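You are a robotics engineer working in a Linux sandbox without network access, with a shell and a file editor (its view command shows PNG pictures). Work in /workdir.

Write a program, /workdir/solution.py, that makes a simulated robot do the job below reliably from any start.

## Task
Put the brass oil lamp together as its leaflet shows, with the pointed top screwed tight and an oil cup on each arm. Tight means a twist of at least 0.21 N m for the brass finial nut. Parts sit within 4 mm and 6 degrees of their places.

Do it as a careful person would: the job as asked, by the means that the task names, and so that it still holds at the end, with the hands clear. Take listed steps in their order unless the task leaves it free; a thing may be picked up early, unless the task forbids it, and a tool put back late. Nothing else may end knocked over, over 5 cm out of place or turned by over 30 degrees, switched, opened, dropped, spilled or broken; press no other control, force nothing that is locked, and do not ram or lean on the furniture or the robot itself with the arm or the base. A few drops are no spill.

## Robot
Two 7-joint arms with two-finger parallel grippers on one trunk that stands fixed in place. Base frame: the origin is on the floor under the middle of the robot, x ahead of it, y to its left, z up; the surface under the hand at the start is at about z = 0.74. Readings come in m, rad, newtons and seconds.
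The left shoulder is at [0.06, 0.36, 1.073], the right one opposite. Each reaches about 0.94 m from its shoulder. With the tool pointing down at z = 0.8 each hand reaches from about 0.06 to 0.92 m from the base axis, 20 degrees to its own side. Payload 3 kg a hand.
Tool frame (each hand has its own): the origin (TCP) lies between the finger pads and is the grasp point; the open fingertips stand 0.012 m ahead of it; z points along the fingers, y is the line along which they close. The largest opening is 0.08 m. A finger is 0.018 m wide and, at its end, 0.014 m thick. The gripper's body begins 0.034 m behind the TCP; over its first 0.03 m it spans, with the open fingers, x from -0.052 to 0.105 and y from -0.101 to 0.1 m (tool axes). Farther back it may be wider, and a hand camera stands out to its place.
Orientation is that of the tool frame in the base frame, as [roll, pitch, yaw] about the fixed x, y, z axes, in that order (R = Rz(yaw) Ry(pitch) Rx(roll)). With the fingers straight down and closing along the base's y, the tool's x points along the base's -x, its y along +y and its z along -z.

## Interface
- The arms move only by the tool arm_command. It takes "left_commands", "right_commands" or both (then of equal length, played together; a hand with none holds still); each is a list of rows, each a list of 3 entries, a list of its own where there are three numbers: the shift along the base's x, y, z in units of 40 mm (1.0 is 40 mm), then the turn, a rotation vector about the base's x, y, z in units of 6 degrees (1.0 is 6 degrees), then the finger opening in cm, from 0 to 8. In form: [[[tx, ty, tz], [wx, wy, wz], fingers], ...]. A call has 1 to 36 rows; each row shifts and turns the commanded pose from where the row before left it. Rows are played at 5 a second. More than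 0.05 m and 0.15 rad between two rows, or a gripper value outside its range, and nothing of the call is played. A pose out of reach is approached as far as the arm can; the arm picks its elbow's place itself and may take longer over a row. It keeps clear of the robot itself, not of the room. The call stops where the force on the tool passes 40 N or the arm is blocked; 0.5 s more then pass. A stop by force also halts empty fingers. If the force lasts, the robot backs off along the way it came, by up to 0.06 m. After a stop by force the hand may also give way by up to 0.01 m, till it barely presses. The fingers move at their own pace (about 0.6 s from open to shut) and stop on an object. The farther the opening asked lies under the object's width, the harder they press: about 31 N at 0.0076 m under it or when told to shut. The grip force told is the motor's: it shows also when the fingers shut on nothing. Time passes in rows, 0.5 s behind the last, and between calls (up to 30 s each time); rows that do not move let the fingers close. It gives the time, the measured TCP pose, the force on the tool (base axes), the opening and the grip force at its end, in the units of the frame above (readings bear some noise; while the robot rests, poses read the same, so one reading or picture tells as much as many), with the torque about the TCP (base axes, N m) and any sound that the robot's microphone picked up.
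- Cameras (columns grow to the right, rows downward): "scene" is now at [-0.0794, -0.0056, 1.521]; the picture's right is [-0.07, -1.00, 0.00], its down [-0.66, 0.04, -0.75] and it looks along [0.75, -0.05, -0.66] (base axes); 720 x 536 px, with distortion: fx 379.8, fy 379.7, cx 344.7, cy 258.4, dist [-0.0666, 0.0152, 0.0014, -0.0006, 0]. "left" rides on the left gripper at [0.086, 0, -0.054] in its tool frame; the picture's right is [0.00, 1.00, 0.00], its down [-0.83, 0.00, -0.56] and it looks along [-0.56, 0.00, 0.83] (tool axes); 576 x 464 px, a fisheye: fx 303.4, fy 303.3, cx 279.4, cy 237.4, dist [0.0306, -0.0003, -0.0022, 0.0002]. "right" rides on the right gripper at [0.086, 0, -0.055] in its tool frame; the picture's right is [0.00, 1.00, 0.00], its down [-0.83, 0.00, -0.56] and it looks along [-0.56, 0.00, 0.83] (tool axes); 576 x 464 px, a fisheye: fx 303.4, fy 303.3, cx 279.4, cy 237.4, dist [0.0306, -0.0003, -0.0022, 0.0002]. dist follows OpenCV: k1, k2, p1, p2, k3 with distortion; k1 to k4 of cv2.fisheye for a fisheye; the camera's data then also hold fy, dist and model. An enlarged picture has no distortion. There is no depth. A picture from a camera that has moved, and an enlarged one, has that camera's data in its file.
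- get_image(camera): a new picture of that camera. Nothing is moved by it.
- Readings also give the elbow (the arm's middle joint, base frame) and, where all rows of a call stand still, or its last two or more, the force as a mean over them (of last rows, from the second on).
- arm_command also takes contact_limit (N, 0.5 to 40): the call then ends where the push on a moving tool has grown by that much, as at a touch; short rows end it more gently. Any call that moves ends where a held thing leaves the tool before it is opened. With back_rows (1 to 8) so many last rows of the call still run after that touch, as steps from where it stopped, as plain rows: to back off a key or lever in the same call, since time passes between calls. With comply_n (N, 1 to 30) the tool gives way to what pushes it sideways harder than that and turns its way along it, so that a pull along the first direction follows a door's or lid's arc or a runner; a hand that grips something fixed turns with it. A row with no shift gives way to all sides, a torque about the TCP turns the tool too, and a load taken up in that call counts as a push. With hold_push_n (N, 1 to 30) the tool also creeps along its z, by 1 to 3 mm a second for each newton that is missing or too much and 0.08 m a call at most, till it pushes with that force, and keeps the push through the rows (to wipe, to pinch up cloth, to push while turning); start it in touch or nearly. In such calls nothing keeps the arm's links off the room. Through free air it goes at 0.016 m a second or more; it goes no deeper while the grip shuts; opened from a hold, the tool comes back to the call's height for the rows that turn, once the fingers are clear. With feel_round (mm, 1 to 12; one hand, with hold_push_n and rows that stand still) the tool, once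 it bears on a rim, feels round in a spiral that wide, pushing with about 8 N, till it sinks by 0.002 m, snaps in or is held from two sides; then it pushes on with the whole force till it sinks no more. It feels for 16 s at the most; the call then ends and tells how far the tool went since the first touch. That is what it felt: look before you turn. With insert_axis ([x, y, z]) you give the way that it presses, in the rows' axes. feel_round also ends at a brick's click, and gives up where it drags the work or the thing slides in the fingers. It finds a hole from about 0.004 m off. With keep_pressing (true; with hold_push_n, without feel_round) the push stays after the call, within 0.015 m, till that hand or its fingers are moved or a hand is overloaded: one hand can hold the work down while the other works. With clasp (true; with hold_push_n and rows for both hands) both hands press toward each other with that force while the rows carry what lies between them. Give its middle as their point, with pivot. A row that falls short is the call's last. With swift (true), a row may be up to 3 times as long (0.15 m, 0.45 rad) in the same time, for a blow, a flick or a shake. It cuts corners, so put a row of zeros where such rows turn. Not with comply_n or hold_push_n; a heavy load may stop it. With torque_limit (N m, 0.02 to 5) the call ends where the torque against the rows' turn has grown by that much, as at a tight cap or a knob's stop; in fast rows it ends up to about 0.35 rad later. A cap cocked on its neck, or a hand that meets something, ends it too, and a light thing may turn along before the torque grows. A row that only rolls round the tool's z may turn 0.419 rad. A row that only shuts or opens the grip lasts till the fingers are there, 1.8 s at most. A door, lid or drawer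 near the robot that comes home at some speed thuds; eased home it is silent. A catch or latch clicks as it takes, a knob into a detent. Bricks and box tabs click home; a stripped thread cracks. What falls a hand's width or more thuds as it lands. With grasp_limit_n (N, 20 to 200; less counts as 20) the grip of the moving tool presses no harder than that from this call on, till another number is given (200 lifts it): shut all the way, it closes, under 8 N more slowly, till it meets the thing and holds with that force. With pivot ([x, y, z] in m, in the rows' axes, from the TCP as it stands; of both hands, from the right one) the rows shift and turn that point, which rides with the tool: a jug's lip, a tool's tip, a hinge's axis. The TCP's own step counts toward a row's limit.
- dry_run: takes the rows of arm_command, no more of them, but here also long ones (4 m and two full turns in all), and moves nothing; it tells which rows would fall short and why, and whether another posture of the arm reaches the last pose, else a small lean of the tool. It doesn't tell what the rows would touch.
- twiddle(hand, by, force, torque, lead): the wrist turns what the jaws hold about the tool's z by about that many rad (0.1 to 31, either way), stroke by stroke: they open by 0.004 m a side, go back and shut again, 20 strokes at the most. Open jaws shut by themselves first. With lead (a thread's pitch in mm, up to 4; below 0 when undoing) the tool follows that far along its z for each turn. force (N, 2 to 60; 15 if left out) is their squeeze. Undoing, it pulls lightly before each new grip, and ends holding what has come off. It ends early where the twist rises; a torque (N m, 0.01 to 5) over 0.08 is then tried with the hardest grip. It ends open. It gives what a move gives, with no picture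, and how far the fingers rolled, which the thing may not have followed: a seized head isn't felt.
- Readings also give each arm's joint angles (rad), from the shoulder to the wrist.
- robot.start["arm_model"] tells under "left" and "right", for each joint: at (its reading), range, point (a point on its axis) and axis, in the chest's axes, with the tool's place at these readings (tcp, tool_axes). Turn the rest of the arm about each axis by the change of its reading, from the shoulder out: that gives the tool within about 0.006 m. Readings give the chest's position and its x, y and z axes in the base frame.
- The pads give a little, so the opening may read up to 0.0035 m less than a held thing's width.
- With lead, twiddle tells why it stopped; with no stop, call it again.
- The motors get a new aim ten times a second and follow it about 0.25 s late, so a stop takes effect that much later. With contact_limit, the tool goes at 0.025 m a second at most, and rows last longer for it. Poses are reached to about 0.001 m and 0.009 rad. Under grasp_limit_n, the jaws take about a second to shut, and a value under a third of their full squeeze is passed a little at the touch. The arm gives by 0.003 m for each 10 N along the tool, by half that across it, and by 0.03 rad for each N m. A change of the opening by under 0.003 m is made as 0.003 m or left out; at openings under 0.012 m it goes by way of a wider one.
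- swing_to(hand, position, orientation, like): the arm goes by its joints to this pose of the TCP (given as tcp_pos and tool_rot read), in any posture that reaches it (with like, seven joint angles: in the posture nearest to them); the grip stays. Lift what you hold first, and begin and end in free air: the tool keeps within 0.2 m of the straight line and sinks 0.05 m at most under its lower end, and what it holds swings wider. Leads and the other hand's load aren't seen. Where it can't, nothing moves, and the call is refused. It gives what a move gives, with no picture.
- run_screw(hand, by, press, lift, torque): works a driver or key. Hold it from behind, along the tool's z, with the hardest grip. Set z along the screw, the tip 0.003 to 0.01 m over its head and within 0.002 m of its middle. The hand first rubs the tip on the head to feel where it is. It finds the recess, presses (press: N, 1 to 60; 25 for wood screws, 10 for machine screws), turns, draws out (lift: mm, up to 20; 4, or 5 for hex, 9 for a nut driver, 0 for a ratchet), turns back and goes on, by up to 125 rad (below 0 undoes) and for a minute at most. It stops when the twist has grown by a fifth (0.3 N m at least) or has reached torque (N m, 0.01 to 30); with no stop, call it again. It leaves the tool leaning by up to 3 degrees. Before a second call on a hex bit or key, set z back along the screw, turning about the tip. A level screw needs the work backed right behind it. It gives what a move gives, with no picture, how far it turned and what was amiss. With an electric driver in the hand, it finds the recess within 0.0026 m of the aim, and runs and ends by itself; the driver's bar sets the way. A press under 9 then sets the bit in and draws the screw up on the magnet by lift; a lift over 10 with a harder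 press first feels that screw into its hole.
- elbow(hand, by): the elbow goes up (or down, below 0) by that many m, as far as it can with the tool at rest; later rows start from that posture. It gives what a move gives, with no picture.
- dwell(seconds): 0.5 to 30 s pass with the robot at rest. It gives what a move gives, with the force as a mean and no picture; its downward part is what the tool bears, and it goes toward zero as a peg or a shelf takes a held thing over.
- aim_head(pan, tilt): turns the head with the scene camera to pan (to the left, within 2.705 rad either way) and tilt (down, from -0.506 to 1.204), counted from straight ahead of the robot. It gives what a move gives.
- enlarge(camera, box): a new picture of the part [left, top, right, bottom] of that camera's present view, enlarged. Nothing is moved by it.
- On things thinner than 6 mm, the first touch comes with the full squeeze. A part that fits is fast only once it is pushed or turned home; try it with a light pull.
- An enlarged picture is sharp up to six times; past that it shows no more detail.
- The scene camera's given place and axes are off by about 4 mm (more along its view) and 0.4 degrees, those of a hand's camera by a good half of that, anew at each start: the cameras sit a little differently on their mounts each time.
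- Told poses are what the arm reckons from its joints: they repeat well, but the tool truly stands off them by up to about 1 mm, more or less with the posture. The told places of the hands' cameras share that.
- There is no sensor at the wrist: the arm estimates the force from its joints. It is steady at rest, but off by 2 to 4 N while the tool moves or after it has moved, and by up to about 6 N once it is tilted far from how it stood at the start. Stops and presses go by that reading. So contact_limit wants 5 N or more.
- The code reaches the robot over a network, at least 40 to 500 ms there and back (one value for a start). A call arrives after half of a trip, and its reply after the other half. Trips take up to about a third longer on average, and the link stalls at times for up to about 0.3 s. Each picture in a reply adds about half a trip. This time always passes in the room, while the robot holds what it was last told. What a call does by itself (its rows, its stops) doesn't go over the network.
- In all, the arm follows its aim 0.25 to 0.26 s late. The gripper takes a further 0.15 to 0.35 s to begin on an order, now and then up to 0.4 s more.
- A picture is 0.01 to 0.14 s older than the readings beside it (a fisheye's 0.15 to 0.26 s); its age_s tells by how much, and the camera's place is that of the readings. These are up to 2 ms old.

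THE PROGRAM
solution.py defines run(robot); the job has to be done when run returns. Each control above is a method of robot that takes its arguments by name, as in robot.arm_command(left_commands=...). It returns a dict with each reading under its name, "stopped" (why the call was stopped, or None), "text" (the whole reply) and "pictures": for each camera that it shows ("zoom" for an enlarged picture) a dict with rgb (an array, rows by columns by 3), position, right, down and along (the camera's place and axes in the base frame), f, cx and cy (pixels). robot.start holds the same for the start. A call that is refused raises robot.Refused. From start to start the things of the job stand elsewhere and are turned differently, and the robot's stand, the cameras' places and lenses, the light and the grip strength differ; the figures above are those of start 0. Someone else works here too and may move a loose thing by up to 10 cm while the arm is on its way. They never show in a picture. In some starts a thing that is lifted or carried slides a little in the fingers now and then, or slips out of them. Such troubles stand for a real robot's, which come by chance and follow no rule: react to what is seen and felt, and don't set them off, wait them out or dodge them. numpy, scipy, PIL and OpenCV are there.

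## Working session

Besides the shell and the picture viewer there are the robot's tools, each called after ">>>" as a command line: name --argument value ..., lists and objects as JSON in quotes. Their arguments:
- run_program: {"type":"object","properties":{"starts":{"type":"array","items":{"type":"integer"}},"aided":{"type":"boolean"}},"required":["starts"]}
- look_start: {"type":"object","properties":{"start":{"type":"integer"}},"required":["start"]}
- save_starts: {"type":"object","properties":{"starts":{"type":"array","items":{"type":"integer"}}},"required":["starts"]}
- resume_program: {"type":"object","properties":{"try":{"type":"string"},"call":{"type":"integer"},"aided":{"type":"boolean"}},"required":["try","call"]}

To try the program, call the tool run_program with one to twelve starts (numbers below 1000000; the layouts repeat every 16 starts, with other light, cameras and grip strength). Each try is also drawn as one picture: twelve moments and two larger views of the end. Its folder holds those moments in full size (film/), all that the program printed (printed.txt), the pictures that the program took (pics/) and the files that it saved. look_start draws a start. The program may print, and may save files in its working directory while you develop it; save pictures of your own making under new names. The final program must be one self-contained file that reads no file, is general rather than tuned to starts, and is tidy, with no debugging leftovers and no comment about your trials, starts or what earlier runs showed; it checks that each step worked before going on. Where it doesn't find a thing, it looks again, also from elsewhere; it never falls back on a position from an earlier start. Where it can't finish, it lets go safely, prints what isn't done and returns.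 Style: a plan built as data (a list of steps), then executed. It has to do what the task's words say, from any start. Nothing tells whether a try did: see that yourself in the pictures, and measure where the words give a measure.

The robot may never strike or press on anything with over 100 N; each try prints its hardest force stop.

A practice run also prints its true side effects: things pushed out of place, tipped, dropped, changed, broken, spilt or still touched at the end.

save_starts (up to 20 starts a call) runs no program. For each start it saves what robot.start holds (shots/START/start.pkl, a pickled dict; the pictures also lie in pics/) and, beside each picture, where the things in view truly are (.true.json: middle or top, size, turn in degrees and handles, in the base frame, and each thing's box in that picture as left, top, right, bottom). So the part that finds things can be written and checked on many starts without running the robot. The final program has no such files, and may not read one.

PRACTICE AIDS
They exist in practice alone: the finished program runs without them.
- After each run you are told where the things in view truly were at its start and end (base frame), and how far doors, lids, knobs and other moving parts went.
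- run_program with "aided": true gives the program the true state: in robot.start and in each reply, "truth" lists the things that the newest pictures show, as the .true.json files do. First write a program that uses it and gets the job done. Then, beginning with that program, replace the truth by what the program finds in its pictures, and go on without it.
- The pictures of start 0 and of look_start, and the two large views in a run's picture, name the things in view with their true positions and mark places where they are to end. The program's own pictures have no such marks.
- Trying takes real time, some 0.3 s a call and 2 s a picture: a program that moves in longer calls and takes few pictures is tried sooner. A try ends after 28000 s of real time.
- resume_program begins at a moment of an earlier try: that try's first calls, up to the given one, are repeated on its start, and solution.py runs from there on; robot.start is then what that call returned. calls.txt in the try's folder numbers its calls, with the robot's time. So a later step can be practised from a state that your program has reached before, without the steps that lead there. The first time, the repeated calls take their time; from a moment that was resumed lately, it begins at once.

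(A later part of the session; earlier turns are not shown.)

View /workdir/w/a.png

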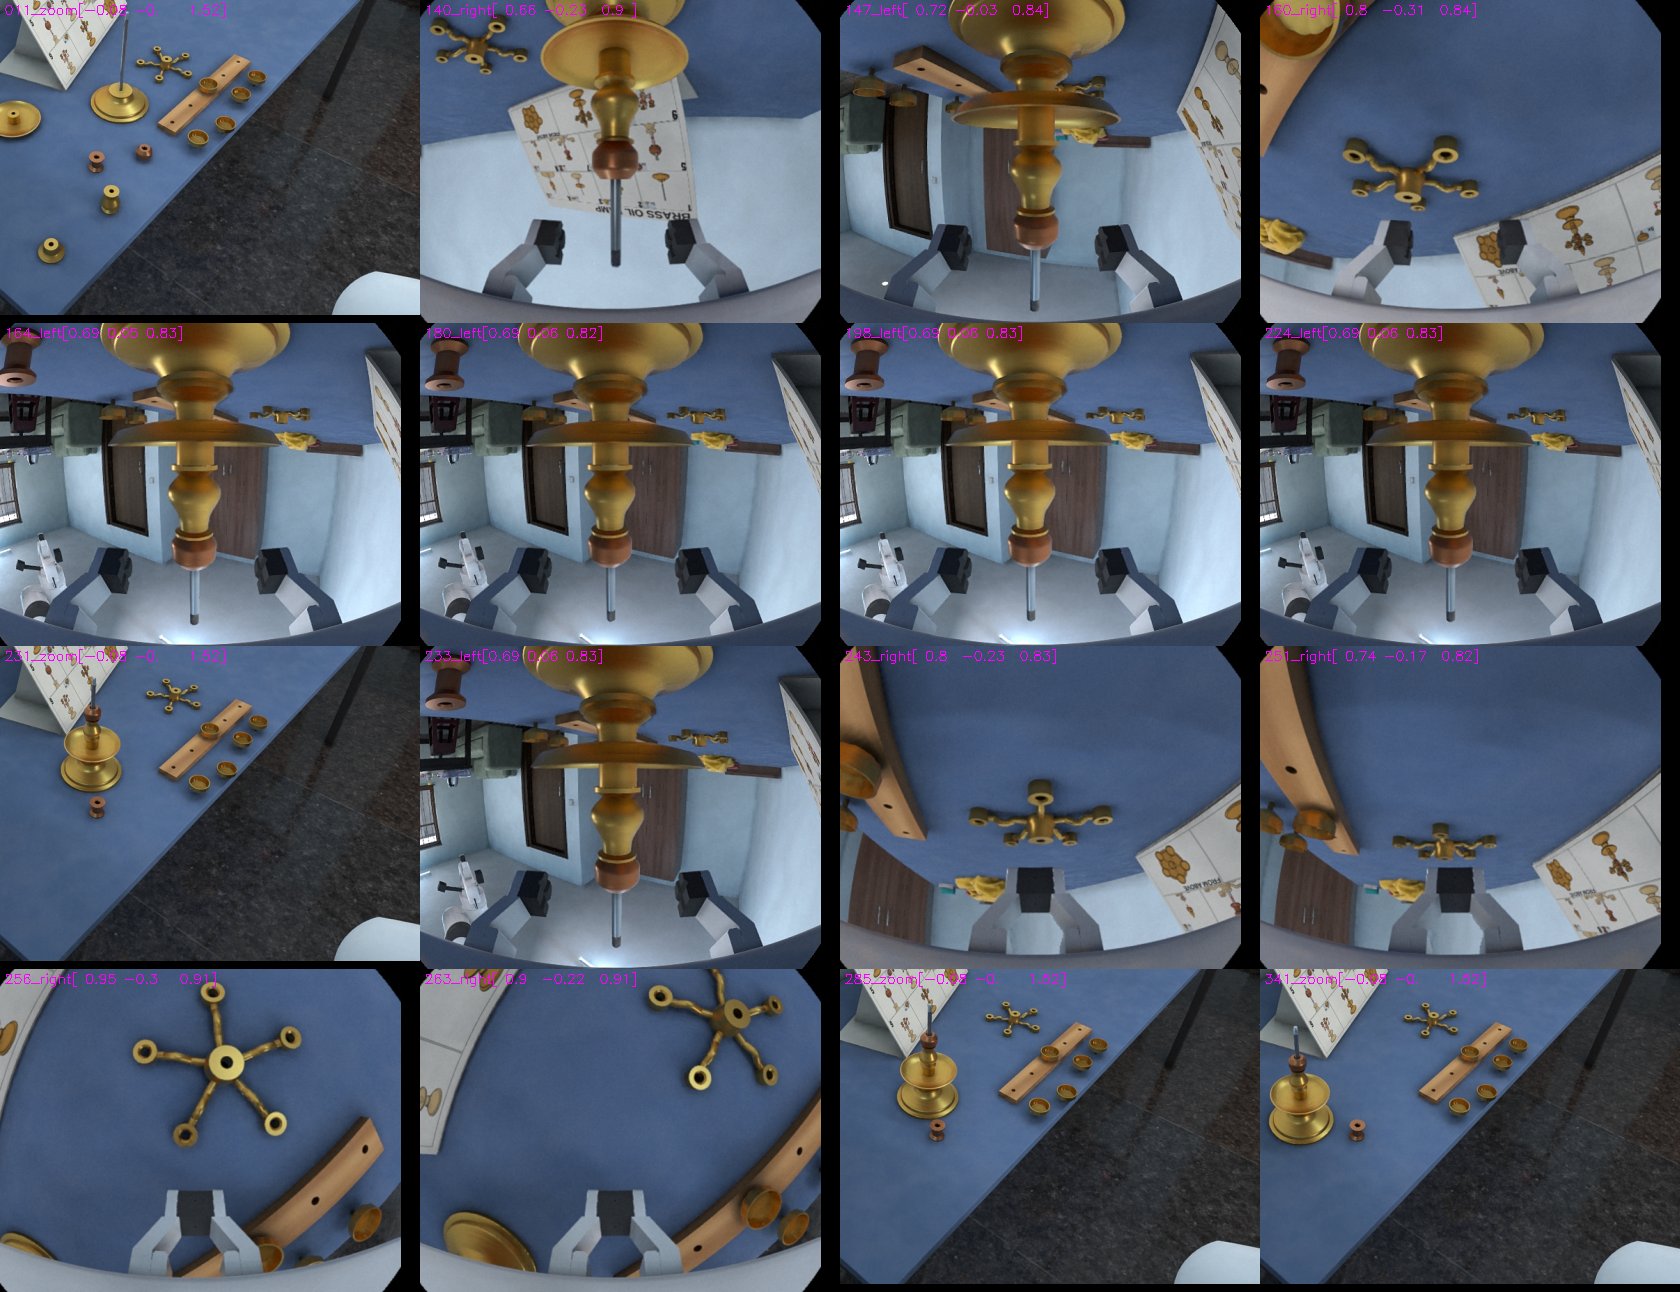

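```bash
cd /workdir; ls; ls w w/src; wc -l solution.py w/src/*; diff solution.py w/final_047.py
```

```text
pics
runs
shots
solution.py
start0
w
w:
a.png
base0.py
build.sh
c4p.py
debug.py
dv.py
e.py
e1.py
e2.py
e3.py
e4.py
e5.py
e6.py
e7.py
ed.py
far.py
final_033.py
final_041.py
final_047.py
fx.pkl
fx.py
ga.py
gtest.py
gtest2.py
h.py
lf.py
lf2.py
lf3.py
lg.sh
lib.py
mf.py
mk.sh
mm.py
mock.py
mock2.py
mont.py
ms.sh
mv.py
nw.py
o1.txt
o2.txt
optshape.py
pm.py
r20.py
r42.py
rail.py
railtest.py
rect.py
rr.py
rs.sh
rs2.sh
sc0.png
sc1.png
sc2.png
sc3.png
src
src_bak28
src_bak33
src_bak41
src_bak46
st.py
stress.py
t.py
t1.py
t10.py
t2.py
t3.py
t4.py
t5.py
t6.py
t7.py
t8.py
t9.py
t_detect.py
tl.py
tl2.py
tp.py
tpall.sh
tr.py
x1.py
z0.png
z1.png

w/src:
10_geometry.py
20_shapes.py
30_vision.py
40_arm.py
50_hand.py
60_room.py
70_choices.py
80_skills.py
90_plan.py
  2269 solution.py
    96 w/src/10_geometry.py
   271 w/src/20_shapes.py
   418 w/src/30_vision.py
   158 w/src/40_arm.py
   299 w/src/50_hand.py
   172 w/src/60_room.py
   229 w/src/70_choices.py
   558 w/src/80_skills.py
    68 w/src/90_plan.py
  4538 total
1486,1489c1486,1488
<         # On its taper only the pads' lowest corners bear. They stay a little short of the axis,
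<         # because beyond it they would squeeze the collar out.
<         lead = (kind.grip_z - kind.bearing_z) * np.sin(45 * DEG - tilts) - 2.5 * MM
<         point = point + (lead * (tilts > 20 * DEG))[:, None] * spun(X, yaws)
---
>         # On its taper only the pads' lowest corners bear, so these go abreast of the axis.
>         lead = (kind.grip_z - kind.bearing_z) * np.sin(45 * DEG - tilts) * (tilts > 20 * DEG)
>         point = point + lead[:, None] * spun(X, yaws)
```

```bash
cd /workdir/w; cat src/70*
```

```text
# ------------------------------------------------------------------ choosing grasps and places

YAWS = np.arange(0, 360, 15)[:, None] * DEG
GRASP_TILTS = np.r_[-48:33:8, 36] * DEG
PLACING_TILTS = np.arange(-24, 57, 8) * DEG
SIDE_TILT = 54 * DEG        # from this tilt on, the rod passes the hand by
DEEPEST = 32 * MM           # otherwise the pads go this far below the rod's tip at most
SPARE_OPENING = 20 * MM
HOVER = 13 * MM             # how far above the rod or a socket a part is lined up
WAIST = 114 * MM            # drawn at this height, the lamp slides and does not tip
WAIST_OPENING = 65 * MM
RUN_UP = 12 * MM            # how far from the lamp's foot the fingers are set down to push it
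EASY_REACH = 0.74           # from the shoulder, measured level


def in_hand(thing, tool):
    """A part's pose in the tool frame; of two like ends, the one toward the hand counts as its top."""
    pose = inverse(tool) @ thing.pose
    upended = pose @ frame(Z * thing.kind.height, about(X, np.pi))
    return upended if thing.kind.reversible and pose[2, 2] > 0 else pose


@dataclass
class Grasp:
    hand: Hand
    thing: Thing
    stance: np.ndarray
    opening: float
    cost: float

    @property
    def upright_tilt(self):
        return upright_tilt(in_hand(self.thing, tool_at(self.stance)))


def cheapest(stances, costs, purpose):
    if not np.isfinite(costs).any():
        raise Setback(f"the hand finds no stance to {purpose}")
    return stances.reshape(-1, 5)[np.argmin(costs)]


def rated(hand, room, thing, stances, opening, extra=0, halo=4 * MM, floor=0):
    """Those of some stances at which the open hand can come down round a part, as grasps.
    What seems to stand within a halo round the part is taken for the part or its shadow, and
    what lies below a floor does not count."""
    obstacles = room.obstacles(thing, keep=lambda points: (thing.shape.distance(points) > halo)
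                               & (points[:, 2] > floor))
    costs = hand.cost([stances, backed_off(stances)], obstacles, opening).max(0) + extra
    for failed in room.mishaps:
        costs += 8 * (length(wrap(stances - failed) * [20, 20, 20, 1, 0.3]) < 35 * DEG)
    fingers, surface = hand_shape(opening), thing.shape.surface
    return [Grasp(hand, thing, stance, opening, cost)
            for stance, cost in zip(stances.reshape(-1, 5), costs.ravel())
            if np.isfinite(cost)
            and fingers.distance(carry(inverse(tool_at(stance)), surface)).min() > -MM]


def grasps(hand, room, thing):
    """The ways in which a hand can take a part across its axis."""
    kind, axis = thing.kind, thing.pose[:3, 2]
    height, width = (kind.grip_z, kind.width) if axis[2] > 0.75 else (kind.lying_grip_z, 2 * kind.radius)
    yaws, tilts = YAWS, GRASP_TILTS
    if kind.symmetry:
        yaws = np.arctan2(thing.pose[1, 0], thing.pose[0, 0]) + np.arange(0, 360, 36)[:, None] * DEG
    elif abs(axis[2]) < 0.95:
        yaws = np.arctan2(axis[1], axis[0]) + np.array([[0], [np.pi]])
        tilts = np.arange(-48, 41, 3) * DEG
    point = carry(thing.pose, Z * height)
    point[2] = max(point[2], TABLE_Z + max(15 * MM, height * thing.upright))
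    if kind is COLLAR and thing.upright:
        # On its taper only the pads' lowest corners bear. They stay a little short of the axis,
        # because beyond it they would squeeze the collar out.
        lead = (kind.grip_z - kind.bearing_z) * np.sin(45 * DEG - tilts) - 2.5 * MM
        point = point + (lead * (tilts > 20 * DEG))[:, None] * spun(X, yaws)
    stances, opening = stances_at(point, yaws, tilts), width + SPARE_OPENING
    options = rated(hand, room, thing, stances, opening)
    if options or thing.shape.distance(room.fixed).min(initial=1) > 0.03:
        return options
    # Beside the rail, the fingertips stay just above it.
    floor = TABLE_Z + RAIL_HEIGHT + 1.5 * MM
    heights = np.maximum(stances[..., 2], floor + 9 * MM * (np.cos(tilts) + np.abs(np.sin(tilts))))
    return rated(hand, room, thing, at_height(stances, heights), opening, extra=4, floor=floor)


def fingertip_grasps(hand, room, thing):
    """Ways to pinch a far or hemmed-in part by its free side, or to set the shut fingers on a wide
    one's near edge, so as to slide it to where it can be taken properly."""
    kind, point, axis = thing.kind, thing.middle, thing.pose[:3, 2]
    heading, opening, halo = hand.bearing(point), min(2 * kind.radius + 0.035, 0.075), 4 * MM
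    way = -spun(X, heading)
    if hand.distance(point) < EASY_REACH + 0.04:
        ways = spun(X, YAWS[:, 0])
        way, halo = ways[np.argmax(room.elbow_room(point + 0.04 * ways, without=thing))], 10 * MM
    if abs(axis[2]) < 0.95:
        heading = np.arctan2(axis[1], axis[0])
    height, short = max(15 * MM, kind.grip_z * thing.upright), np.arange(0, 19, 2)[:, None, None] * MM
    if 2 * kind.radius > opening:
        edge = min(thing.shape.surface, key=hand.distance)
        point, way, opening, height = edge + 12 * MM * unit(point - edge), Z, 0.0, 15 * MM
    stances = stances_at(np.r_[point[:2], TABLE_Z + height] + short[..., None] * way,
                         heading + YAWS[::2], np.array([-46, -24, 0, 16, 30, 34, 38]) * DEG)
    return rated(hand, room, thing, stances, opening, short / (2 * MM), halo)


def girths(kind, heights):
    """The lamp's largest radius from some heights upward, by the time that a part is wanted."""
    lamp = Lamp(frame(Z * (TABLE_Z + 0.015)))
    lamp.stack, lamp.cups = STACK[:(STACK + [CUP]).index(kind)], range(len(SOCKETS) * (kind is CUP))
    points = combined(lamp.things).surface
    points = points[np.argsort(-points[:, 2])]
    return np.interp(-heights, -points[:, 2], np.maximum.accumulate(length(points[:, :2])), left=-1)


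def clearances(hand, options, retreat, places):
    """For each of a hand's grasps of a part, the room that a lamp at each place would leave it."""
    stances = np.array([[grasp.stance, backed_off(grasp.stance, retreat)] for grasp in options])
    corners = hand_shape(options[0].opening).surface
    outline = np.vstack([corners * [1, share, 1] for share in (0, 0.5, 1)])
    links = hand.posture(stances.reshape(-1, 5))[1].reshape(len(options), 2, -1, 3)
    centres = np.concatenate([links, carry(tool_at(stances), outline)], 2).reshape(len(options), -1, 3)
    radii = np.tile(np.r_[hand.LINK_RADII + 0.01, np.full(len(outline), 2 * MM)], 2)
    needed = radii + girths(options[0].thing.kind, centres[..., 2] - radii)
    return [np.min(cdist(places[:, :2], points[:, :2]) - need, 1)
            for points, need in zip(centres, needed)]


def hindrance(hands, room, thing, places):
    """By how much a lamp at these places would stand in the way of the hands that take a part."""
    bare, least = copy(room), np.full(len(places), 0.15)
    bare.lamp = None
    for ways, retreat, trouble in ((grasps, 0.07, 0), (fingertip_grasps, 0.1, 0.01)):
        options = {hand: ways(hand, bare, thing) for hand in hands}
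        for hand in filter(options.get, hands):
            for grasp, space in zip(options[hand], clearances(hand, options[hand], retreat, places)):
                backward = thing.upright * ramp(grasp.stance[4], 10 * DEG, -30 * DEG)
                least = np.minimum(least, np.maximum(0.025 - space, 0) + trouble
                                   + 0.001 * grasp.cost + 0.02 * backward)
        if any(options.values()):
            break
    return least


def needs_swivel(kind):
    return kind in SEATS and SEATS[kind][2, 3] + kind.grip_z < ROD.height - DEEPEST - 0.02


def descents(hand, room, kind, yaws):
    """Side stances that bring a part down the rod to its seat or short of it, and their costs."""
    short = np.array([0, 4, 9, 16, 25, 40, 60])[:, None, None] * MM
    stances = stances_at(carry(room.lamp.part(kind).pose, Z * kind.grip_z) + short[..., None] * Z,
                         yaws, SIDE_TILT)
    obstacles = room.obstacles(keep=lambda points: length((points - room.lamp.place)[:, :2]) > 0.035)
    costs = hand.cost([stances, backed_off(stances)], obstacles, kind.width + SPARE_OPENING).max(0)
    return stances, costs + np.sqrt(short / MM)


def rod_places(hand, room, kind, tilts):
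    """The stances from which a part can be put onto the rod, by yaw and tilt, and their costs."""
    lamp, opening = room.lamp, kind.width + SPARE_OPENING
    above = stances_at(lamp.tip + Z * (HOVER + kind.grip_z), YAWS, tilts)
    obstacles = room.obstacles(keep=lambda points: length((points - lamp.place)[:, :2]) > 0.035)
    costs = hand.cost([above, at_height(above, lamp.tip[2] - 0.02)], obstacles, opening).max(0)
    if needs_swivel(kind):
        costs += descents(hand, room, kind, YAWS)[1].min(0) + np.abs(tilts - 36 * DEG) / (7 * DEG)
        costs = np.where(tilts > -DEG, costs, np.inf)
    else:
        costs += np.abs(tilts - (8 if kind is FINIAL else 16) * DEG) / (20 * DEG)
    return above, np.where(tilts < 46 * DEG, costs, np.inf)


def socket_places(hand, room, kind, tilts):
    """The stances from which a cup can be put into a free socket, and their costs."""
    stances, costs = [], []
    for socket in set(range(len(SOCKETS))) - room.lamp.cups:
        seat = room.lamp.cup(socket).pose[:3, 3]
        seated = stances_at(seat + Z * kind.grip_z, YAWS, tilts)
        obstacles = room.obstacles(keep=lambda points: (length(points - seat) > 0.05)
                                   | (points[:, 2] > seat[2] + 0.015))
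        stances.append(moved(seated, Z * (HOVER + 11 * MM)))
        at_work, withdrawn, coming = hand.cost(
            [seated, backed_off(seated), backed_off(stances[-1], 0.02)], obstacles, kind.width + 0.012)
        # Sockets far from both shoulders come first: cups beside them would leave no room to lean.
        can_wait = 8 * ramp(hand.distance(seat * [[1, 1, 1], [1, -1, 1]]).min(), 0.79, 0.77)
        costs.append(np.maximum(at_work, coming) + np.minimum(withdrawn, 12) / 3 + can_wait)
    return np.array(stances), np.array(costs)


def lamp_grips(hand, room, shift):
    """The stances in which a hand can slide the lamp over the table, and their costs: it is drawn
    by its waist or, once the bracket is in the way of that, pushed by its foot."""
    stances = stances_at(room.lamp.place + Z * WAIST, YAWS, np.array([60, 66, 72, -72]) * DEG)
    if room.lamp.armed:
        tilts = np.array([-40, -28, -16, 16, 24, 32]) * DEG
        stances = stances_at(room.lamp.place - (FOOT.radius + RUN_UP) * unit(shift) + Z * 16 * MM,
                             np.arctan2(shift[1], shift[0]) + np.pi * (tilts < 0), tilts)
    ends = moved(stances, shift)
    taking = hand.cost([stances, backed_off(stances)], room.obstacles(), WAIST_OPENING)
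    drawing = hand.cost([moved(stances, shift / 2), ends, backed_off(ends)],
                        room.obstacles(lamp=False), WAIST_OPENING)
    return stances, taking.max(0) + drawing.max(0)


def table_places(hand, room, taker):
    """Stances that put the held part down for a taker, as upright as can be, and their costs."""
    held = hand.held
    space = room.elbow_room(room.spots) - held.kind.radius
    unease = (8 * ramp(space, 0.09, 0.01) ** 2 + 30 * np.maximum(hand.distance(room.spots) - 0.68, 0)
              + 80 * np.maximum(taker.distance(room.spots) - EASY_REACH, 0)
              + 8 * length(room.spots[:, :2] - [0.64, 0]) + 3 * room.brink(room.spots)
              + 2 * room.near_lamp(room.spots) + 8 * ramp(length(room.spots - room.lamp.goal), 0.2, 0.1))
    chosen = np.argsort(unease)[:72:12]

    tilts = np.arange(-51, 43, 3) * DEG
    tilts[np.abs(tilts - upright_tilt(held.pose)) < 1.5 * DEG] = upright_tilt(held.pose)
    tools = tool_at(stances_at(np.zeros(3), YAWS[::2], tilts))
    axes = (tools @ held.pose)[..., :3, 2]
    lean = np.arccos(np.clip(axes[..., 2], -1, 1))
    # A part that cannot be stood up at once is laid down with its top toward the robot.
    attitude = np.where(lean < (50 if held.kind is COLLAR else 30) * DEG, lean / (4 * DEG),
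                        np.where(np.abs(lean - 103 * DEG) < 4 * DEG, 24 + 4 * axes[..., 0], np.inf))
    height = np.maximum(-carry(tools, held.shape.surface)[..., 2].min(-1), 15 * MM)
    usable = np.isfinite(attitude)
    stances = stances_at(room.spots[chosen, None, None] + height[..., None] * Z, YAWS[::2], tilts)
    stances = stances[:, usable]
    costs = hand.cost([stances, backed_off(stances), moved(stances, Z * 0.04)], room.obstacles(),
                      hand.gap + 2 * SPARE_OPENING, hand.load).max(0)
    return stances, costs + attitude[usable] + unease[chosen, None]
```

```bash
cd /workdir/w; cat src/80*
```

```text
# ------------------------------------------------------------------ the work

TIGHT_TORQUE = 0.21     # N m
TORQUE_MARGIN = 0.035
FARTHEST_STAND = 0.755  # from a shoulder; beyond it, the lamp's far sockets are hard to reach
HIDDEN = 0.025          # a part that the lamp hinders by this much can hardly be taken
# Where a part is tried on the rod or in a socket, one try after another: forward and to the left.
NUDGES = np.array([0 * X, 0 * X, -X, X, Y, -Y]) * 2.5 * MM


class Workshop:
    """The robot at its table, and all that it can do there."""

    def __init__(self, robot):
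        self.link = Link(robot)
        self.head, self.room = Head(self.link), Room()
        self.hands = [Hand(self.link, side) for side in ("left", "right")]
        self.inspected = False

    # -- looking

    def park(self, *hands):
        for hand in hands:
            if length(hand.stance - hand.berth) > 0.03:
                hand.travel(hand.berth, self.room)
            if hand.drift[UPPER_ARM] > 0.15:
                hand.swing(hand.berth)

    def go(self, hand, stance):
        self.park(*(other for other in self.hands if other is not hand))
        if hand.drift[UPPER_ARM] > 90 * DEG and not hand.held:
            self.park(hand)
        hand.travel(stance, self.room)

    def survey(self, wanted=None):
        """With the arms out of the way, look over the lamp and the whole table."""
        room = self.room
        self.park(*self.hands)
        overview = self.head.overview()
        first, lamp_seen = room.lamp is None, False
        if not first:
            around = room.lamp.place + grid([-0.16, 0.16], [-0.18, 0.18], [0, 0.2])
            view = self.head.close_up(overview, around)
            lamp_seen = room.lamp.sight(view)
            if lamp_seen:
                room.lamp.review(view)
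        for sides in ([-0.13, 0.52], [-0.62, 0.03]):
            half = grid([0.55, 1.1], sides, [TABLE_Z, TABLE_Z + 0.06])
            view = self.head.close_up(overview, np.vstack([half, [0.3, 0, TABLE_Z]]))
            lamp_seen = first or lamp_seen or room.lamp.sight(view, reach=0.22)
            room.update(view, wanted=wanted)
        room.spots, room.fixed = furniture(overview, room.loose + room.built)
        if first:
            misfit = room.misfit([hand.first_view for hand in self.hands])
            self.head.offset += misfit
            room.shift(misfit)
        if not lamp_seen:
            raise Setback("the lamp is not to be seen standing on the table")

    def search(self, found, kind):
        """Look with the head, then with the hands from several places, until something is found."""
        wanted = None if kind is FOOT else kind
        if not found():
            self.survey(wanted)
        for x, y in ((0.66, 0.28), (0.76, 0.12), (0.62, -0.06), (0.42, 0.1)):
            for hand in self.hands:
                if not found():
                    place = np.array([x, -y * hand.inward, 1.08])
                    self.go(hand, stances_at(place, hand.bearing(place), -4 * DEG))
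                    self.look_about(hand, place, wanted, 0.55)
        if not found():
            raise Setback(f"the {kind.name} is nowhere to be seen")
        return found()

    def find_foot(self):
        self.search(lambda: self.room.lamp, FOOT)

    def look_about(self, hand, place, wanted, radius=0.14):
        """Take note of the parts that a hand's camera shows around a place."""
        return self.room.update(hand.look(), lambda points: length(points - place) < radius, wanted)

    def look_at_lamp(self, hand):
        """Take a picture of the lamp; returns it, or None if the lamp turns out to have moved."""
        lamp, view = self.room.lamp, hand.look()
        before = carry(lamp.pose, X * ARM_LENGTH), lamp.place
        if not lamp.sight(view):
            self.survey()
            return None
        shift = length(np.subtract(before, (carry(lamp.pose, X * ARM_LENGTH), lamp.place))).max()
        return view if shift < 0.012 else None

    def inspect(self):
        self.survey()
        self.inspected = len(self.room.lamp.cups) == len(SOCKETS)

    # -- taking parts

    def reach_for(self, grasp, ways):
        """Bring the fingers to a part; returns the grasp as a closer look has corrected it, or
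        None if that look calls for another plan."""
        hand, room, expected = grasp.hand, self.room, grasp.thing
        hand.opening = grasp.opening
        self.go(hand, backed_off(grasp.stance))
        found = self.look_about(hand, expected.middle, expected.kind)
        same = [thing for thing in found if thing.kind is expected.kind
                and length(thing.middle - expected.middle) < 0.025]
        if not same and expected in room.loose:
            room.loose.remove(expected)
            room.mishaps.append(grasp.stance)
        alike = [(new.cost + turn / (4 * DEG), new) for thing in same for new in ways(hand, room, thing)
                 if (turn := length(wrap(new.stance[3:] - grasp.stance[3:]))) < 17 * DEG]
        if not alike:
            return None
        grasp = min(alike, key=lambda option: option[0])[1]
        hand.move(backed_off(grasp.stance, 0.05))
        hand.feel(grasp.stance)
        if hand.short_of(grasp.stance) > 5 * MM:
            raise Setback(f"the fingers met something on their way to the {expected.kind.name}")
        room.loose.remove(grasp.thing)
        return grasp

    @staticmethod
    def grip(grasp):
        hand, kind = grasp.hand, grasp.thing.kind
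        hand.shut()
        if not 3 * MM < hand.gap < grasp.opening - 0.012:
            raise Setback(f"the fingers did not get hold of the {kind.name}")
        held = in_hand(grasp.thing, hand.tool)
        held = turned(held, rot(between(held[:3, 2], held[:3, 2] * [1, 0, 1])), PAD)
        hand.held = Thing(kind, shifted(held, -held[1, 3] * Y))

    def lift(self, hand):
        """Raise the held part, away from the table's edge, and look at it."""
        raised = moved(hand.stance, Z * 0.018)
        ends = moved(raised, Z * 0.03 + 0.025 * spun(X, YAWS[::2, 0]))
        strain, space = hand.assess(ends, self.room.obstacles(), hand.gap, hand.load)
        costs = strain + 20 * ramp(space, 0.03, -0.02) ** 2 + 5 * self.room.brink(ends)
        end = cheapest(ends, costs, f"lift the {hand.held.kind.name}")
        hand.move(raised, end, pace=0.008, slop=0.02)
        hand.see_load(hand.look())

    @staticmethod
    def let_go(hand, spare=SPARE_OPENING):
        hand.open(hand.gap + spare)
        distances = np.array([0.065, 0.05, 0.035, 0.02])
        retreats = backed_off(hand.stance, distances[:, None])
        reachable = np.isfinite(hand.posture(retreats)[0]) | (distances == distances[-1])
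        hand.move(retreats[reachable][0], slop=0.03)

    def set_down(self, hand):
        """Put the held part on the table, and see how it has come to lie."""
        kind = hand.held.kind
        own_job = kind is not CUP and hand.distance(self.room.lamp.place) < 0.86
        stance = cheapest(*table_places(hand, self.room, hand if own_job else self.lamp_hand),
                          f"put the {kind.name} down")
        self.go(hand, moved(stance, Z * 0.04))
        hand.feel(stance, force=6)
        self.let_go(hand, 2 * SPARE_OPENING)
        self.look_about(hand, stance[:3], kind)

    def draw_nearer(self, grasp):
        """Slide a part over the table, pinched or under the fingertips, to where it is handier."""
        hand, thing, room = grasp.hand, grasp.thing, self.room
        if grasp.opening:
            self.grip(grasp)
        else:
            hand.feel(moved(hand.stance, Z * -4 * MM), force=6, pace=CREEPING)
        ways = spun(X, hand.bearing(hand.stance) + YAWS[:, 0])
        shifts = ways * np.linspace(0.02, 0.09, 6)[:, None, None]
        tracks = moved(hand.stance, shifts + Z * (2 * MM if hand.held else -1.2 * MM))
        obstacles = room.obstacles(keep=lambda points: thing.shape.distance(points) > 4 * MM)
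        load = thing.shape.placed(inverse(hand.tool))
        costs = hand.cost(moved(grasp.stance, shifts), obstacles, hand.gap + SPARE_OPENING, load)
        brink, space = room.brink(thing.middle + shifts), room.elbow_room(thing.middle + shifts)
        possible = np.isfinite(np.cumsum(costs, 0)) & (brink < max(0.7, room.brink(thing.middle)))
        costs += (60 * np.maximum(hand.distance(tracks), EASY_REACH) + 2 * brink
                  + 3 * ramp(space - thing.kind.radius, 0.07, 0) ** 2)
        end = cheapest(tracks, np.where(possible, costs, np.inf), f"slide the {thing.kind.name} free")
        hand.feel(end, force=14)
        self.let_go(hand, 2 * SPARE_OPENING * bool(hand.held))
        self.look_about(hand, end[:3], thing.kind)

    def rate_grasps(self, thing):
        """All grasps of a part with their costs: to take it to its place, and to regrasp it."""
        direct, indirect, places = [], [], socket_places if thing.kind is CUP else rod_places
        for hand in self.hands:
            options = grasps(hand, self.room, thing)
            if options:
                placing = places(hand, self.room, thing.kind, PLACING_TILTS)[1]
                placing = np.minimum(placing.reshape(-1, len(PLACING_TILTS)).min(0), 1e3)
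            for grasp in options:
                tilt = grasp.upright_tilt
                direct.append((grasp.cost + np.interp(tilt, PLACING_TILTS, placing, 1e3, 1e3), grasp))
                lean = abs(tilt - np.clip(tilt, -45 * DEG, 33 * DEG))
                indirect.append((grasp.cost + lean / (4 * DEG), grasp))
        return [option for option in direct if option[0] < 60], indirect

    def pick_up(self, options):
        """Lift a part in the best of some rated grasps; returns the hand, or None if it has moved."""
        chosen = min(options, key=lambda option: option[0])[1]
        try:
            if grasp := self.reach_for(chosen, grasps):
                self.grip(grasp)
                self.lift(grasp.hand)
        except Setback:
            self.room.mishaps.append(chosen.stance)
            raise
        return grasp and grasp.hand

    def rearrange(self, things, options):
        """Put or slide one of some parts to a better place; returns whether any is within reach."""
        if options:
            if hand := self.pick_up(options):
                self.set_down(hand)
            return True
        pinches = [grasp for hand in self.hands for thing in things
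                   for grasp in fingertip_grasps(hand, self.room, thing)]
        chosen = min(pinches, key=lambda pinch: pinch.cost, default=None)
        if chosen and (grasp := self.reach_for(chosen, fingertip_grasps)):
            self.draw_nearer(grasp)
        return bool(pinches)

    def work_free(self, things, options, lamp_first=False):
        """Move a part that is hard to take, or what is in its way; returns False if nothing helps."""
        remedies = [lambda: self.rearrange(things, options), lambda: self.make_way(things[0])]
        if (lamp_first or not options) and not self.room.lamp.armed:
            remedies.reverse()
        return any(remedy() for remedy in remedies) or self.clear_track(things[0])

    def fetch(self, kind):
        """Take a part in a grasp that suits one of its places, regrasping it if need be."""
        def lying_about():
            things = [thing for thing in self.room.loose if thing.kind is kind]
            if kind is CUP:
                return sorted(things, key=lambda cup: -self.lamp_hand.distance(cup.middle))
            return sorted(things, key=lambda thing: -thing.support)[:1]

        for _ in range(8):
            things, direct, indirect = self.search(lying_about, kind), [], []
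            for thing in things:
                if not direct:
                    direct, more = self.rate_grasps(thing)
                    indirect = indirect or more
            if direct:
                if hand := self.pick_up(direct):
                    return hand
            elif not self.work_free(things, indirect, lamp_first=things[0].upright):
                raise Setback(f"the {kind.name} is out of reach")
        raise Setback(f"no grasp of the {kind.name} suits its place")

    # -- the lamp's place

    @property
    def lamp_hand(self):
        return min(self.hands, key=lambda hand: hand.distance(self.room.lamp.place))

    def stretch(self, places):
        """How far the nearer hand has to reach to places; the one beside the cups is preferred."""
        cups = [thing.middle for thing in self.room.loose if thing.kind is CUP] or [self.room.lamp.place]
        beside, other = sorted(self.hands, key=lambda hand: hand.distance(np.mean(cups, 0)))
        return np.minimum(beside.distance(places), other.distance(places) + 0.022)

    def awkwardness(self, places, wanted):
        """By how much a lamp at these places is too far off, or in the way, for the work left."""
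        stretch = self.stretch(places)
        total = (0.7 * np.maximum(stretch - 0.7, 0) + 2 * np.maximum(stretch - 0.73, 0)
                 + sum(np.maximum(hand.distance(places) - 0.81, 0) for hand in self.hands)
                 + 0.03 * self.room.brink(places))
        for thing in self.room.loose:
            by = hindrance(self.hands, self.room, thing, places)
            if thing is wanted:
                total += 4 * by + 15 * np.maximum(by - HIDDEN / 2, 0)
            total += (0.15 if needs_swivel(thing.kind) else 0.7) * by
        return total

    def better_stands(self, wanted, staying):
        """Some handier places to which the lamp can go in a straight line past the parts that are
        staying, the best one first."""
        room, here = copy(self.room), self.room.lamp.place
        room.loose = staying
        spots = np.vstack([here, room.spots[length(room.spots - here) < 0.2]])
        tracks = here + (spots - here) * np.linspace(0, 1, 12)[:, None, None]
        space = room.elbow_room(tracks, lamp=False) - FOOT.radius
        costs = self.awkwardness(spots, wanted) + 0.13 * length(spots - here)
        gain = costs[0] - costs - 0.01 * ramp(space[-1], 0.04, 0.01)
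        worthwhile = (gain > 0.008) & (space.min(0) > min(0.012, space[0, 0] - MM))
        return spots[worthwhile][np.argsort(-gain[worthwhile])][:200 if room.lamp.armed else 48:4]

    def lamp_move(self, wanted=None):
        """The hand, its stance and the goal for sliding the lamp to a handier place; or None."""
        room, lamp = self.room, self.room.lamp
        for goal in self.better_stands(wanted, room.loose):
            grips = {hand: lamp_grips(hand, room, goal - lamp.place) for hand in self.hands}
            hand = min(self.hands, key=lambda hand: grips[hand][1].min())
            if np.isfinite(grips[hand][1]).any():
                return hand, cheapest(*grips[hand], "move the lamp"), goal
        return None

    def make_way(self, wanted):
        """Slide the lamp out of the way of a wanted part; returns whether there is a better place."""
        if move := self.lamp_move(wanted):
            self.slide_lamp(*move)
        return bool(move)

    def bring_out_hidden(self):
        """Work at freeing a part that the lamp would hide at its goal; False if there is none."""
        room, lamp = self.room, self.room.lamp
        return any(self.work_free([thing], self.rate_grasps(thing)[1])
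                   for thing in room.loose if thing.kind not in lamp.stack
                   and hindrance(self.hands, room, thing, lamp.goal[None])[0] > HIDDEN)

    def clear_track(self, wanted=None):
        """Put aside a part that keeps the lamp from a handier place; False if there is none."""
        room, lamp = self.room, self.room.lamp
        goals = self.better_stands(wanted, [wanted] if wanted else [])
        if not len(goals):
            return False
        lamp.goal = goals[0]
        track = np.linspace(lamp.place, lamp.goal, 8)[:, :2]
        return any(self.rearrange([thing], self.rate_grasps(thing)[1])
                   for thing in room.loose if thing is not wanted
                   and cdist(track, thing.shape.surface[:, :2]).min() < FOOT.radius + 0.015)

    def settle_lamp(self):
        """Stand the lamp within easy reach; with the bracket on, it can only be pushed aside."""
        lamp = self.room.lamp
        for rounds_left in range(9, -1, -1):
            move = self.lamp_move()
            lamp.goal = move[-1] if move else lamp.place
            if rounds_left > 4 and self.bring_out_hidden():
                continue
            if rounds_left and self.stretch(lamp.goal) > FARTHEST_STAND and self.clear_track():
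                continue
            if not move or (self.slide_lamp(*move) and self.stretch(lamp.place) < FARTHEST_STAND):
                break
        lamp.stand = lamp.place

    def slide_lamp(self, hand, stance, goal):
        """Draw or push the lamp to a goal; returns False if it was not where it was thought to be."""
        lamp, hand.opening = self.room.lamp, WAIST_OPENING
        supposed = lamp.place
        self.go(hand, backed_off(stance))
        if self.look_at_lamp(hand) is None:
            return False
        stance = moved(stance, lamp.place - supposed)
        hand.feel(stance)
        if hand.short_of(stance) > 5 * MM:
            raise Setback("the fingers met something on their way to the lamp")
        if lamp.armed:
            stance = moved(stance, RUN_UP * unit(goal - lamp.place))
        else:
            hand.shut()
            if abs(hand.gap - 2 * (VASE if VASE in lamp.stack else ROD).radius) > 6 * MM:
                raise Setback("the fingers did not get hold of the lamp")
        hand.feel(moved(stance, goal - lamp.place), force=20 + 6 * lamp.armed)
        lamp.pose = shifted(lamp.pose, (hand.stance - stance)[:3] * [1, 1, 0])
        self.let_go(hand, WAIST_OPENING - hand.gap)
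        self.look_at_lamp(hand)
        return True

    # -- building

    def rod_bearing(self, hand, view):
        """The level direction across the line of sight, as long as the sighting is trusted, and
        the rod's coordinate along it; None if neither rod nor lamp is seen in its place."""
        lamp = self.room.lamp
        hand.see_load(view)
        across = unit(np.cross(Z, lamp.tip - view.eye))
        cover = hand.load.placed(hand.tool) + combined(lamp.things[1:])
        offset = rod_offset(view, lamp.tip, across, cover)
        if offset is not None:
            return np.r_[across, across @ lamp.tip + offset]
        return 0.3 * np.r_[across, across @ lamp.tip] if lamp.sight(view, reach=0.01) else None

    def line_up_on_rod(self, hand, nudge):
        """Bring the held part's bore over the rod's tip; returns False if the lamp has moved."""
        room, lamp, kind = self.room, self.room.lamp, hand.held.kind
        stances, costs = rod_places(hand, room, kind, upright_tilt(hand.held.pose)[None])
        if kind.symmetry:
            # The bracket is turned so that even its farthest socket is well within reach.
            turns = (tool_at(stances) @ hand.held.pose)[..., :3, :3]
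            sockets = carry(frame(lamp.place, turns), SOCKETS[:, :3, 3])
            costs = costs + 300 * self.stretch(sockets).max(-1)
        above = cheapest(stances, costs, f"put the {kind.name} on the rod")

        # The rod is sighted from both sides and from in front, which gives its distance too.
        asides = moved(above, grid([-0.03], [0.07, -0.07], [0.012]) @ about(Z, above[3]).T)
        asides = asides[np.isfinite(hand.cost(asides, room.obstacles(), hand.gap, hand.load))]
        first, *others = *sorted(asides, key=hand.short_of), above
        self.go(hand, first)
        hand.rest(1)
        view = self.look_at_lamp(hand)
        if view is None:
            return False
        bearings = [self.rod_bearing(hand, view)]
        for stance in [*others[:-1], self.over(hand, lamp.tip, above[3])]:
            hand.move(stance)
            hand.rest(1)
            bearings.append(self.rod_bearing(hand, hand.look()))
        if any(bearing is None for bearing in bearings):
            return False
        across, coordinates = np.array(bearings)[:, :3], np.array(bearings)[:, 3]
        shift = np.linalg.solve(across.T @ across + 0.01 * np.eye(3),
                                across.T @ (coordinates - across @ lamp.tip))
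        lamp.pose = shifted(lamp.pose, shift)
        hand.move(self.over(hand, lamp.tip + about(Z, above[3]) @ nudge, above[3]))
        return True

    @staticmethod
    def over(hand, target, yaw):
        """The stance that holds the part upright, its lower end just above a target."""
        return bringing(hand.held.pose[:3, 3], target + Z * HOVER, yaw, upright_tilt(hand.held.pose))

    @staticmethod
    def ease_down(hand, z, slop):
        """Lower a part along the rod, jiggling it where it catches; returns whether it got down."""
        goal, shares = at_height(hand.stance, z), np.linspace(0, 1, 9)
        for radius in np.array([0, 1.5, 2.2, 3]) * MM:
            if hand.stance[2] < z + slop:
                break
            if radius:
                circle = radius * spun(X, 2 * np.pi * shares) - np.outer(1 + shares, Z * MM)
                hand.feel(*moved(at_height(goal, hand.stance[2]), circle), force=15)
            hand.feel(goal, force=8)
        return hand.stance[2] < z + slop

    def slide_down(self, hand):
        """Swivel the hand to the side of the threaded part, and bring that down to its seat."""
        kind, (yaw, tilt) = hand.held.kind, hand.stance[3:]
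        pose, pivot = hand.tool @ hand.held.pose, carry(hand.held.pose, Z * hand.held.kind.bearing_z)
        tilts = np.r_[np.linspace(tilt, SIDE_TILT + DEG, 5)[1:], SIDE_TILT]
        hand.held = None        # from here on the rod guides the part, even if it slips
        hand.feel(*bringing(pivot, carry(hand.tool, pivot), yaw, tilts), force=15, pace=0.008)
        if hand.gap > kind.width / 2:
            stances, costs = descents(hand, self.room, kind, yaw)
            lowest = cheapest(stances, np.minimum(costs, 1e3 - stances[..., 2]), "lower the part")[2]
            seated = hand.stance[2] - pose[2, 3] + self.room.lamp.part(kind).pose[2, 3]
            self.ease_down(hand, max(seated + MM, lowest), 8 * MM)

    def thread(self, kind):
        """Put a part onto the rod and see that it sits in its place."""
        lamp, hand = self.room.lamp, self.fetch(kind)
        seat = lamp.part(kind).pose[2, 3]
        for nudge in NUDGES:
            if kind is BRACKET and not lamp.settled:
                raise Setback("the lamp no longer stands where it was put")
            if not self.line_up_on_rod(hand, nudge):
                continue
            above = hand.stance
            on_tip = above[2] - HOVER
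            lowest = max(lamp.tip[2] - (24 * MM if needs_swivel(kind) else DEEPEST),
                         on_tip - (lamp.tip[2] - seat) - 2 * MM)
            hand.feel(at_height(above, lowest), force=7, pace=CREEPING)
            if on_tip - hand.stance[2] > 2.3 * MM and self.ease_down(hand, lowest, 4.3 * MM):
                break
            hand.move(above, slop=0.02)
        else:
            raise Setback(f"the {kind.name} does not go onto the rod")
        spin = (hand.tool @ hand.held.pose)[:2, 0]
        if needs_swivel(kind):
            self.slide_down(hand)
        if kind.symmetry:
            lamp.pose = frame(lamp.place, about(Z, np.arctan2(spin[1], spin[0])))
        self.let_go(hand, kind.width + SPARE_OPENING - hand.gap)
        if lamp.evidence(hand.look(), lamp.part(kind)) < 0.4:
            raise Setback(f"the {kind.name} is not seen in its place")
        lamp.stack.append(kind)

    @staticmethod
    def twist_held(hand):
        """Turn the finial a little further; returns the torque that it then holds against."""
        hand.shut()
        hand.play(np.zeros((4, 3)), np.tile(Z * -11 * DEG / 4, (4, 1)))
        gripped = hand.reading("ft_torque")[2]
        hand.open(FINIAL.width + 0.012)
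        hand.rest()
        return gripped - hand.reading("ft_torque")[2]

    def screw_tight(self):
        """Run the finial down its thread, then tighten it until it bears the torque asked for."""
        lamp, hand = self.room.lamp, self.lamp_hand
        hand.opening = FINIAL.width + SPARE_OPENING
        yaw = hand.bearing(lamp.place) + hand.mid_yaw / 2
        self.go(hand, backed_off(stances_at(lamp.tip + Z * 0.02, yaw, 12 * DEG), 0.05))
        view = self.look_at_lamp(hand)
        if view is None:
            raise Setback("the lamp has moved")
        finial, support = max((fit(view, FINIAL, shifted(lamp.pose @ SEATS[FINIAL], Z * rise),
                                   (1.5, 1.5, 2, 0, 0, 0), combined(lamp.things[:-1]))
                               for rise in (0, THREAD_LENGTH)), key=lambda match: match[1])
        if support < 0.3:
            raise Setback("the finial is not seen on the rod")
        stance = stances_at(carry(finial, Z * (FINIAL.grip_z + MM)), yaw, 0)
        hand.move(backed_off(stance, 0.025))
        hand.feel(stance)
        for _ in range(4):
            if self.link("twiddle", hand=hand.name, by=16, lead=THREAD_PITCH_MM,
                         torque=TIGHT_TORQUE + 2 * TORQUE_MARGIN)["stopped"]:
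                break
        hand.open(FINIAL.width + 0.012)
        hand.move(stances_at(hand.stance, yaw + 55 * DEG, 0), pace=BRISK)
        # The fingers ride over the nut's corners, so only some twists meet its full resistance.
        firm_twists = itertools.accumulate(int(self.twist_held(hand) > TIGHT_TORQUE + TORQUE_MARGIN)
                                           for _ in range(12))
        tight = 2 in firm_twists
        hand.move(backed_off(hand.stance, 0.03), backed_off(hand.stance + [0, 0, 0, 0, 12 * DEG]))
        lamp.finial_rise = 0
        view = self.look_at_lamp(hand)
        if not tight or (view and lamp.evidence(view, lamp.part(FINIAL)) < 0.3):
            raise Setback("the finial is not tight yet")
        lamp.tight = True

    def fit_cup(self):
        """Put one cup into a free socket and see that it sits there."""
        room, lamp = self.room, self.room.lamp
        costs = [socket_places(hand, room, CUP, GRASP_TILTS[3:-1])[1] for hand in self.hands]
        if np.isinf(costs).all() and not self.make_way(None):
            raise Setback("no free socket is within reach")
        hand = self.fetch(CUP)
        for nudge in NUDGES:
            above = cheapest(*socket_places(hand, room, CUP, upright_tilt(hand.held.pose)[None]),
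                             "put the cup in a socket")
            socket = min(range(len(SOCKETS)),
                         key=lambda index: length(lamp.cup(index).middle - above[:3]))
            self.go(hand, backed_off(above, 0.02))
            hand.rest(1)
            view = self.look_at_lamp(hand)
            if view is None:
                continue
            hand.see_load(view)
            seat = lamp.cup(socket).pose[:3, 3]
            above = self.over(hand, seat + Z * 11 * MM + about(Z, above[3]) @ nudge, above[3])
            hand.move(above)
            hand.feel(moved(above, Z * -(HOVER + 15 * MM)), force=6, pace=CREEPING)
            if 7.5 * MM < above[2] - hand.stance[2] - HOVER < 14.3 * MM:
                break
            hand.move(above, slop=0.02)
        else:
            raise Setback("the cup does not go into its socket")
        self.let_go(hand, 0.012)
        if lamp.evidence(hand.look(), lamp.cup(socket)) < 0.4:
            raise Setback("the cup is not seen in its socket")
        lamp.cups.add(socket)

    # -- after a setback

    def stand_back(self):
        """Put down whatever is held, open the hands and take them out of the way."""
        for hand in self.hands:
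            if hand.held:
                self.set_down(hand)
            elif length(hand.stance - hand.berth) > 0.03:
                hand.open(max(hand.gap + 0.01, 0.05))
                if hand.assess(hand.stance[None], self.room.obstacles(), hand.gap)[1] < 0.025:
                    hand.move(backed_off(hand.stance, 0.05), slop=0.05)
        self.park(*self.hands)
```

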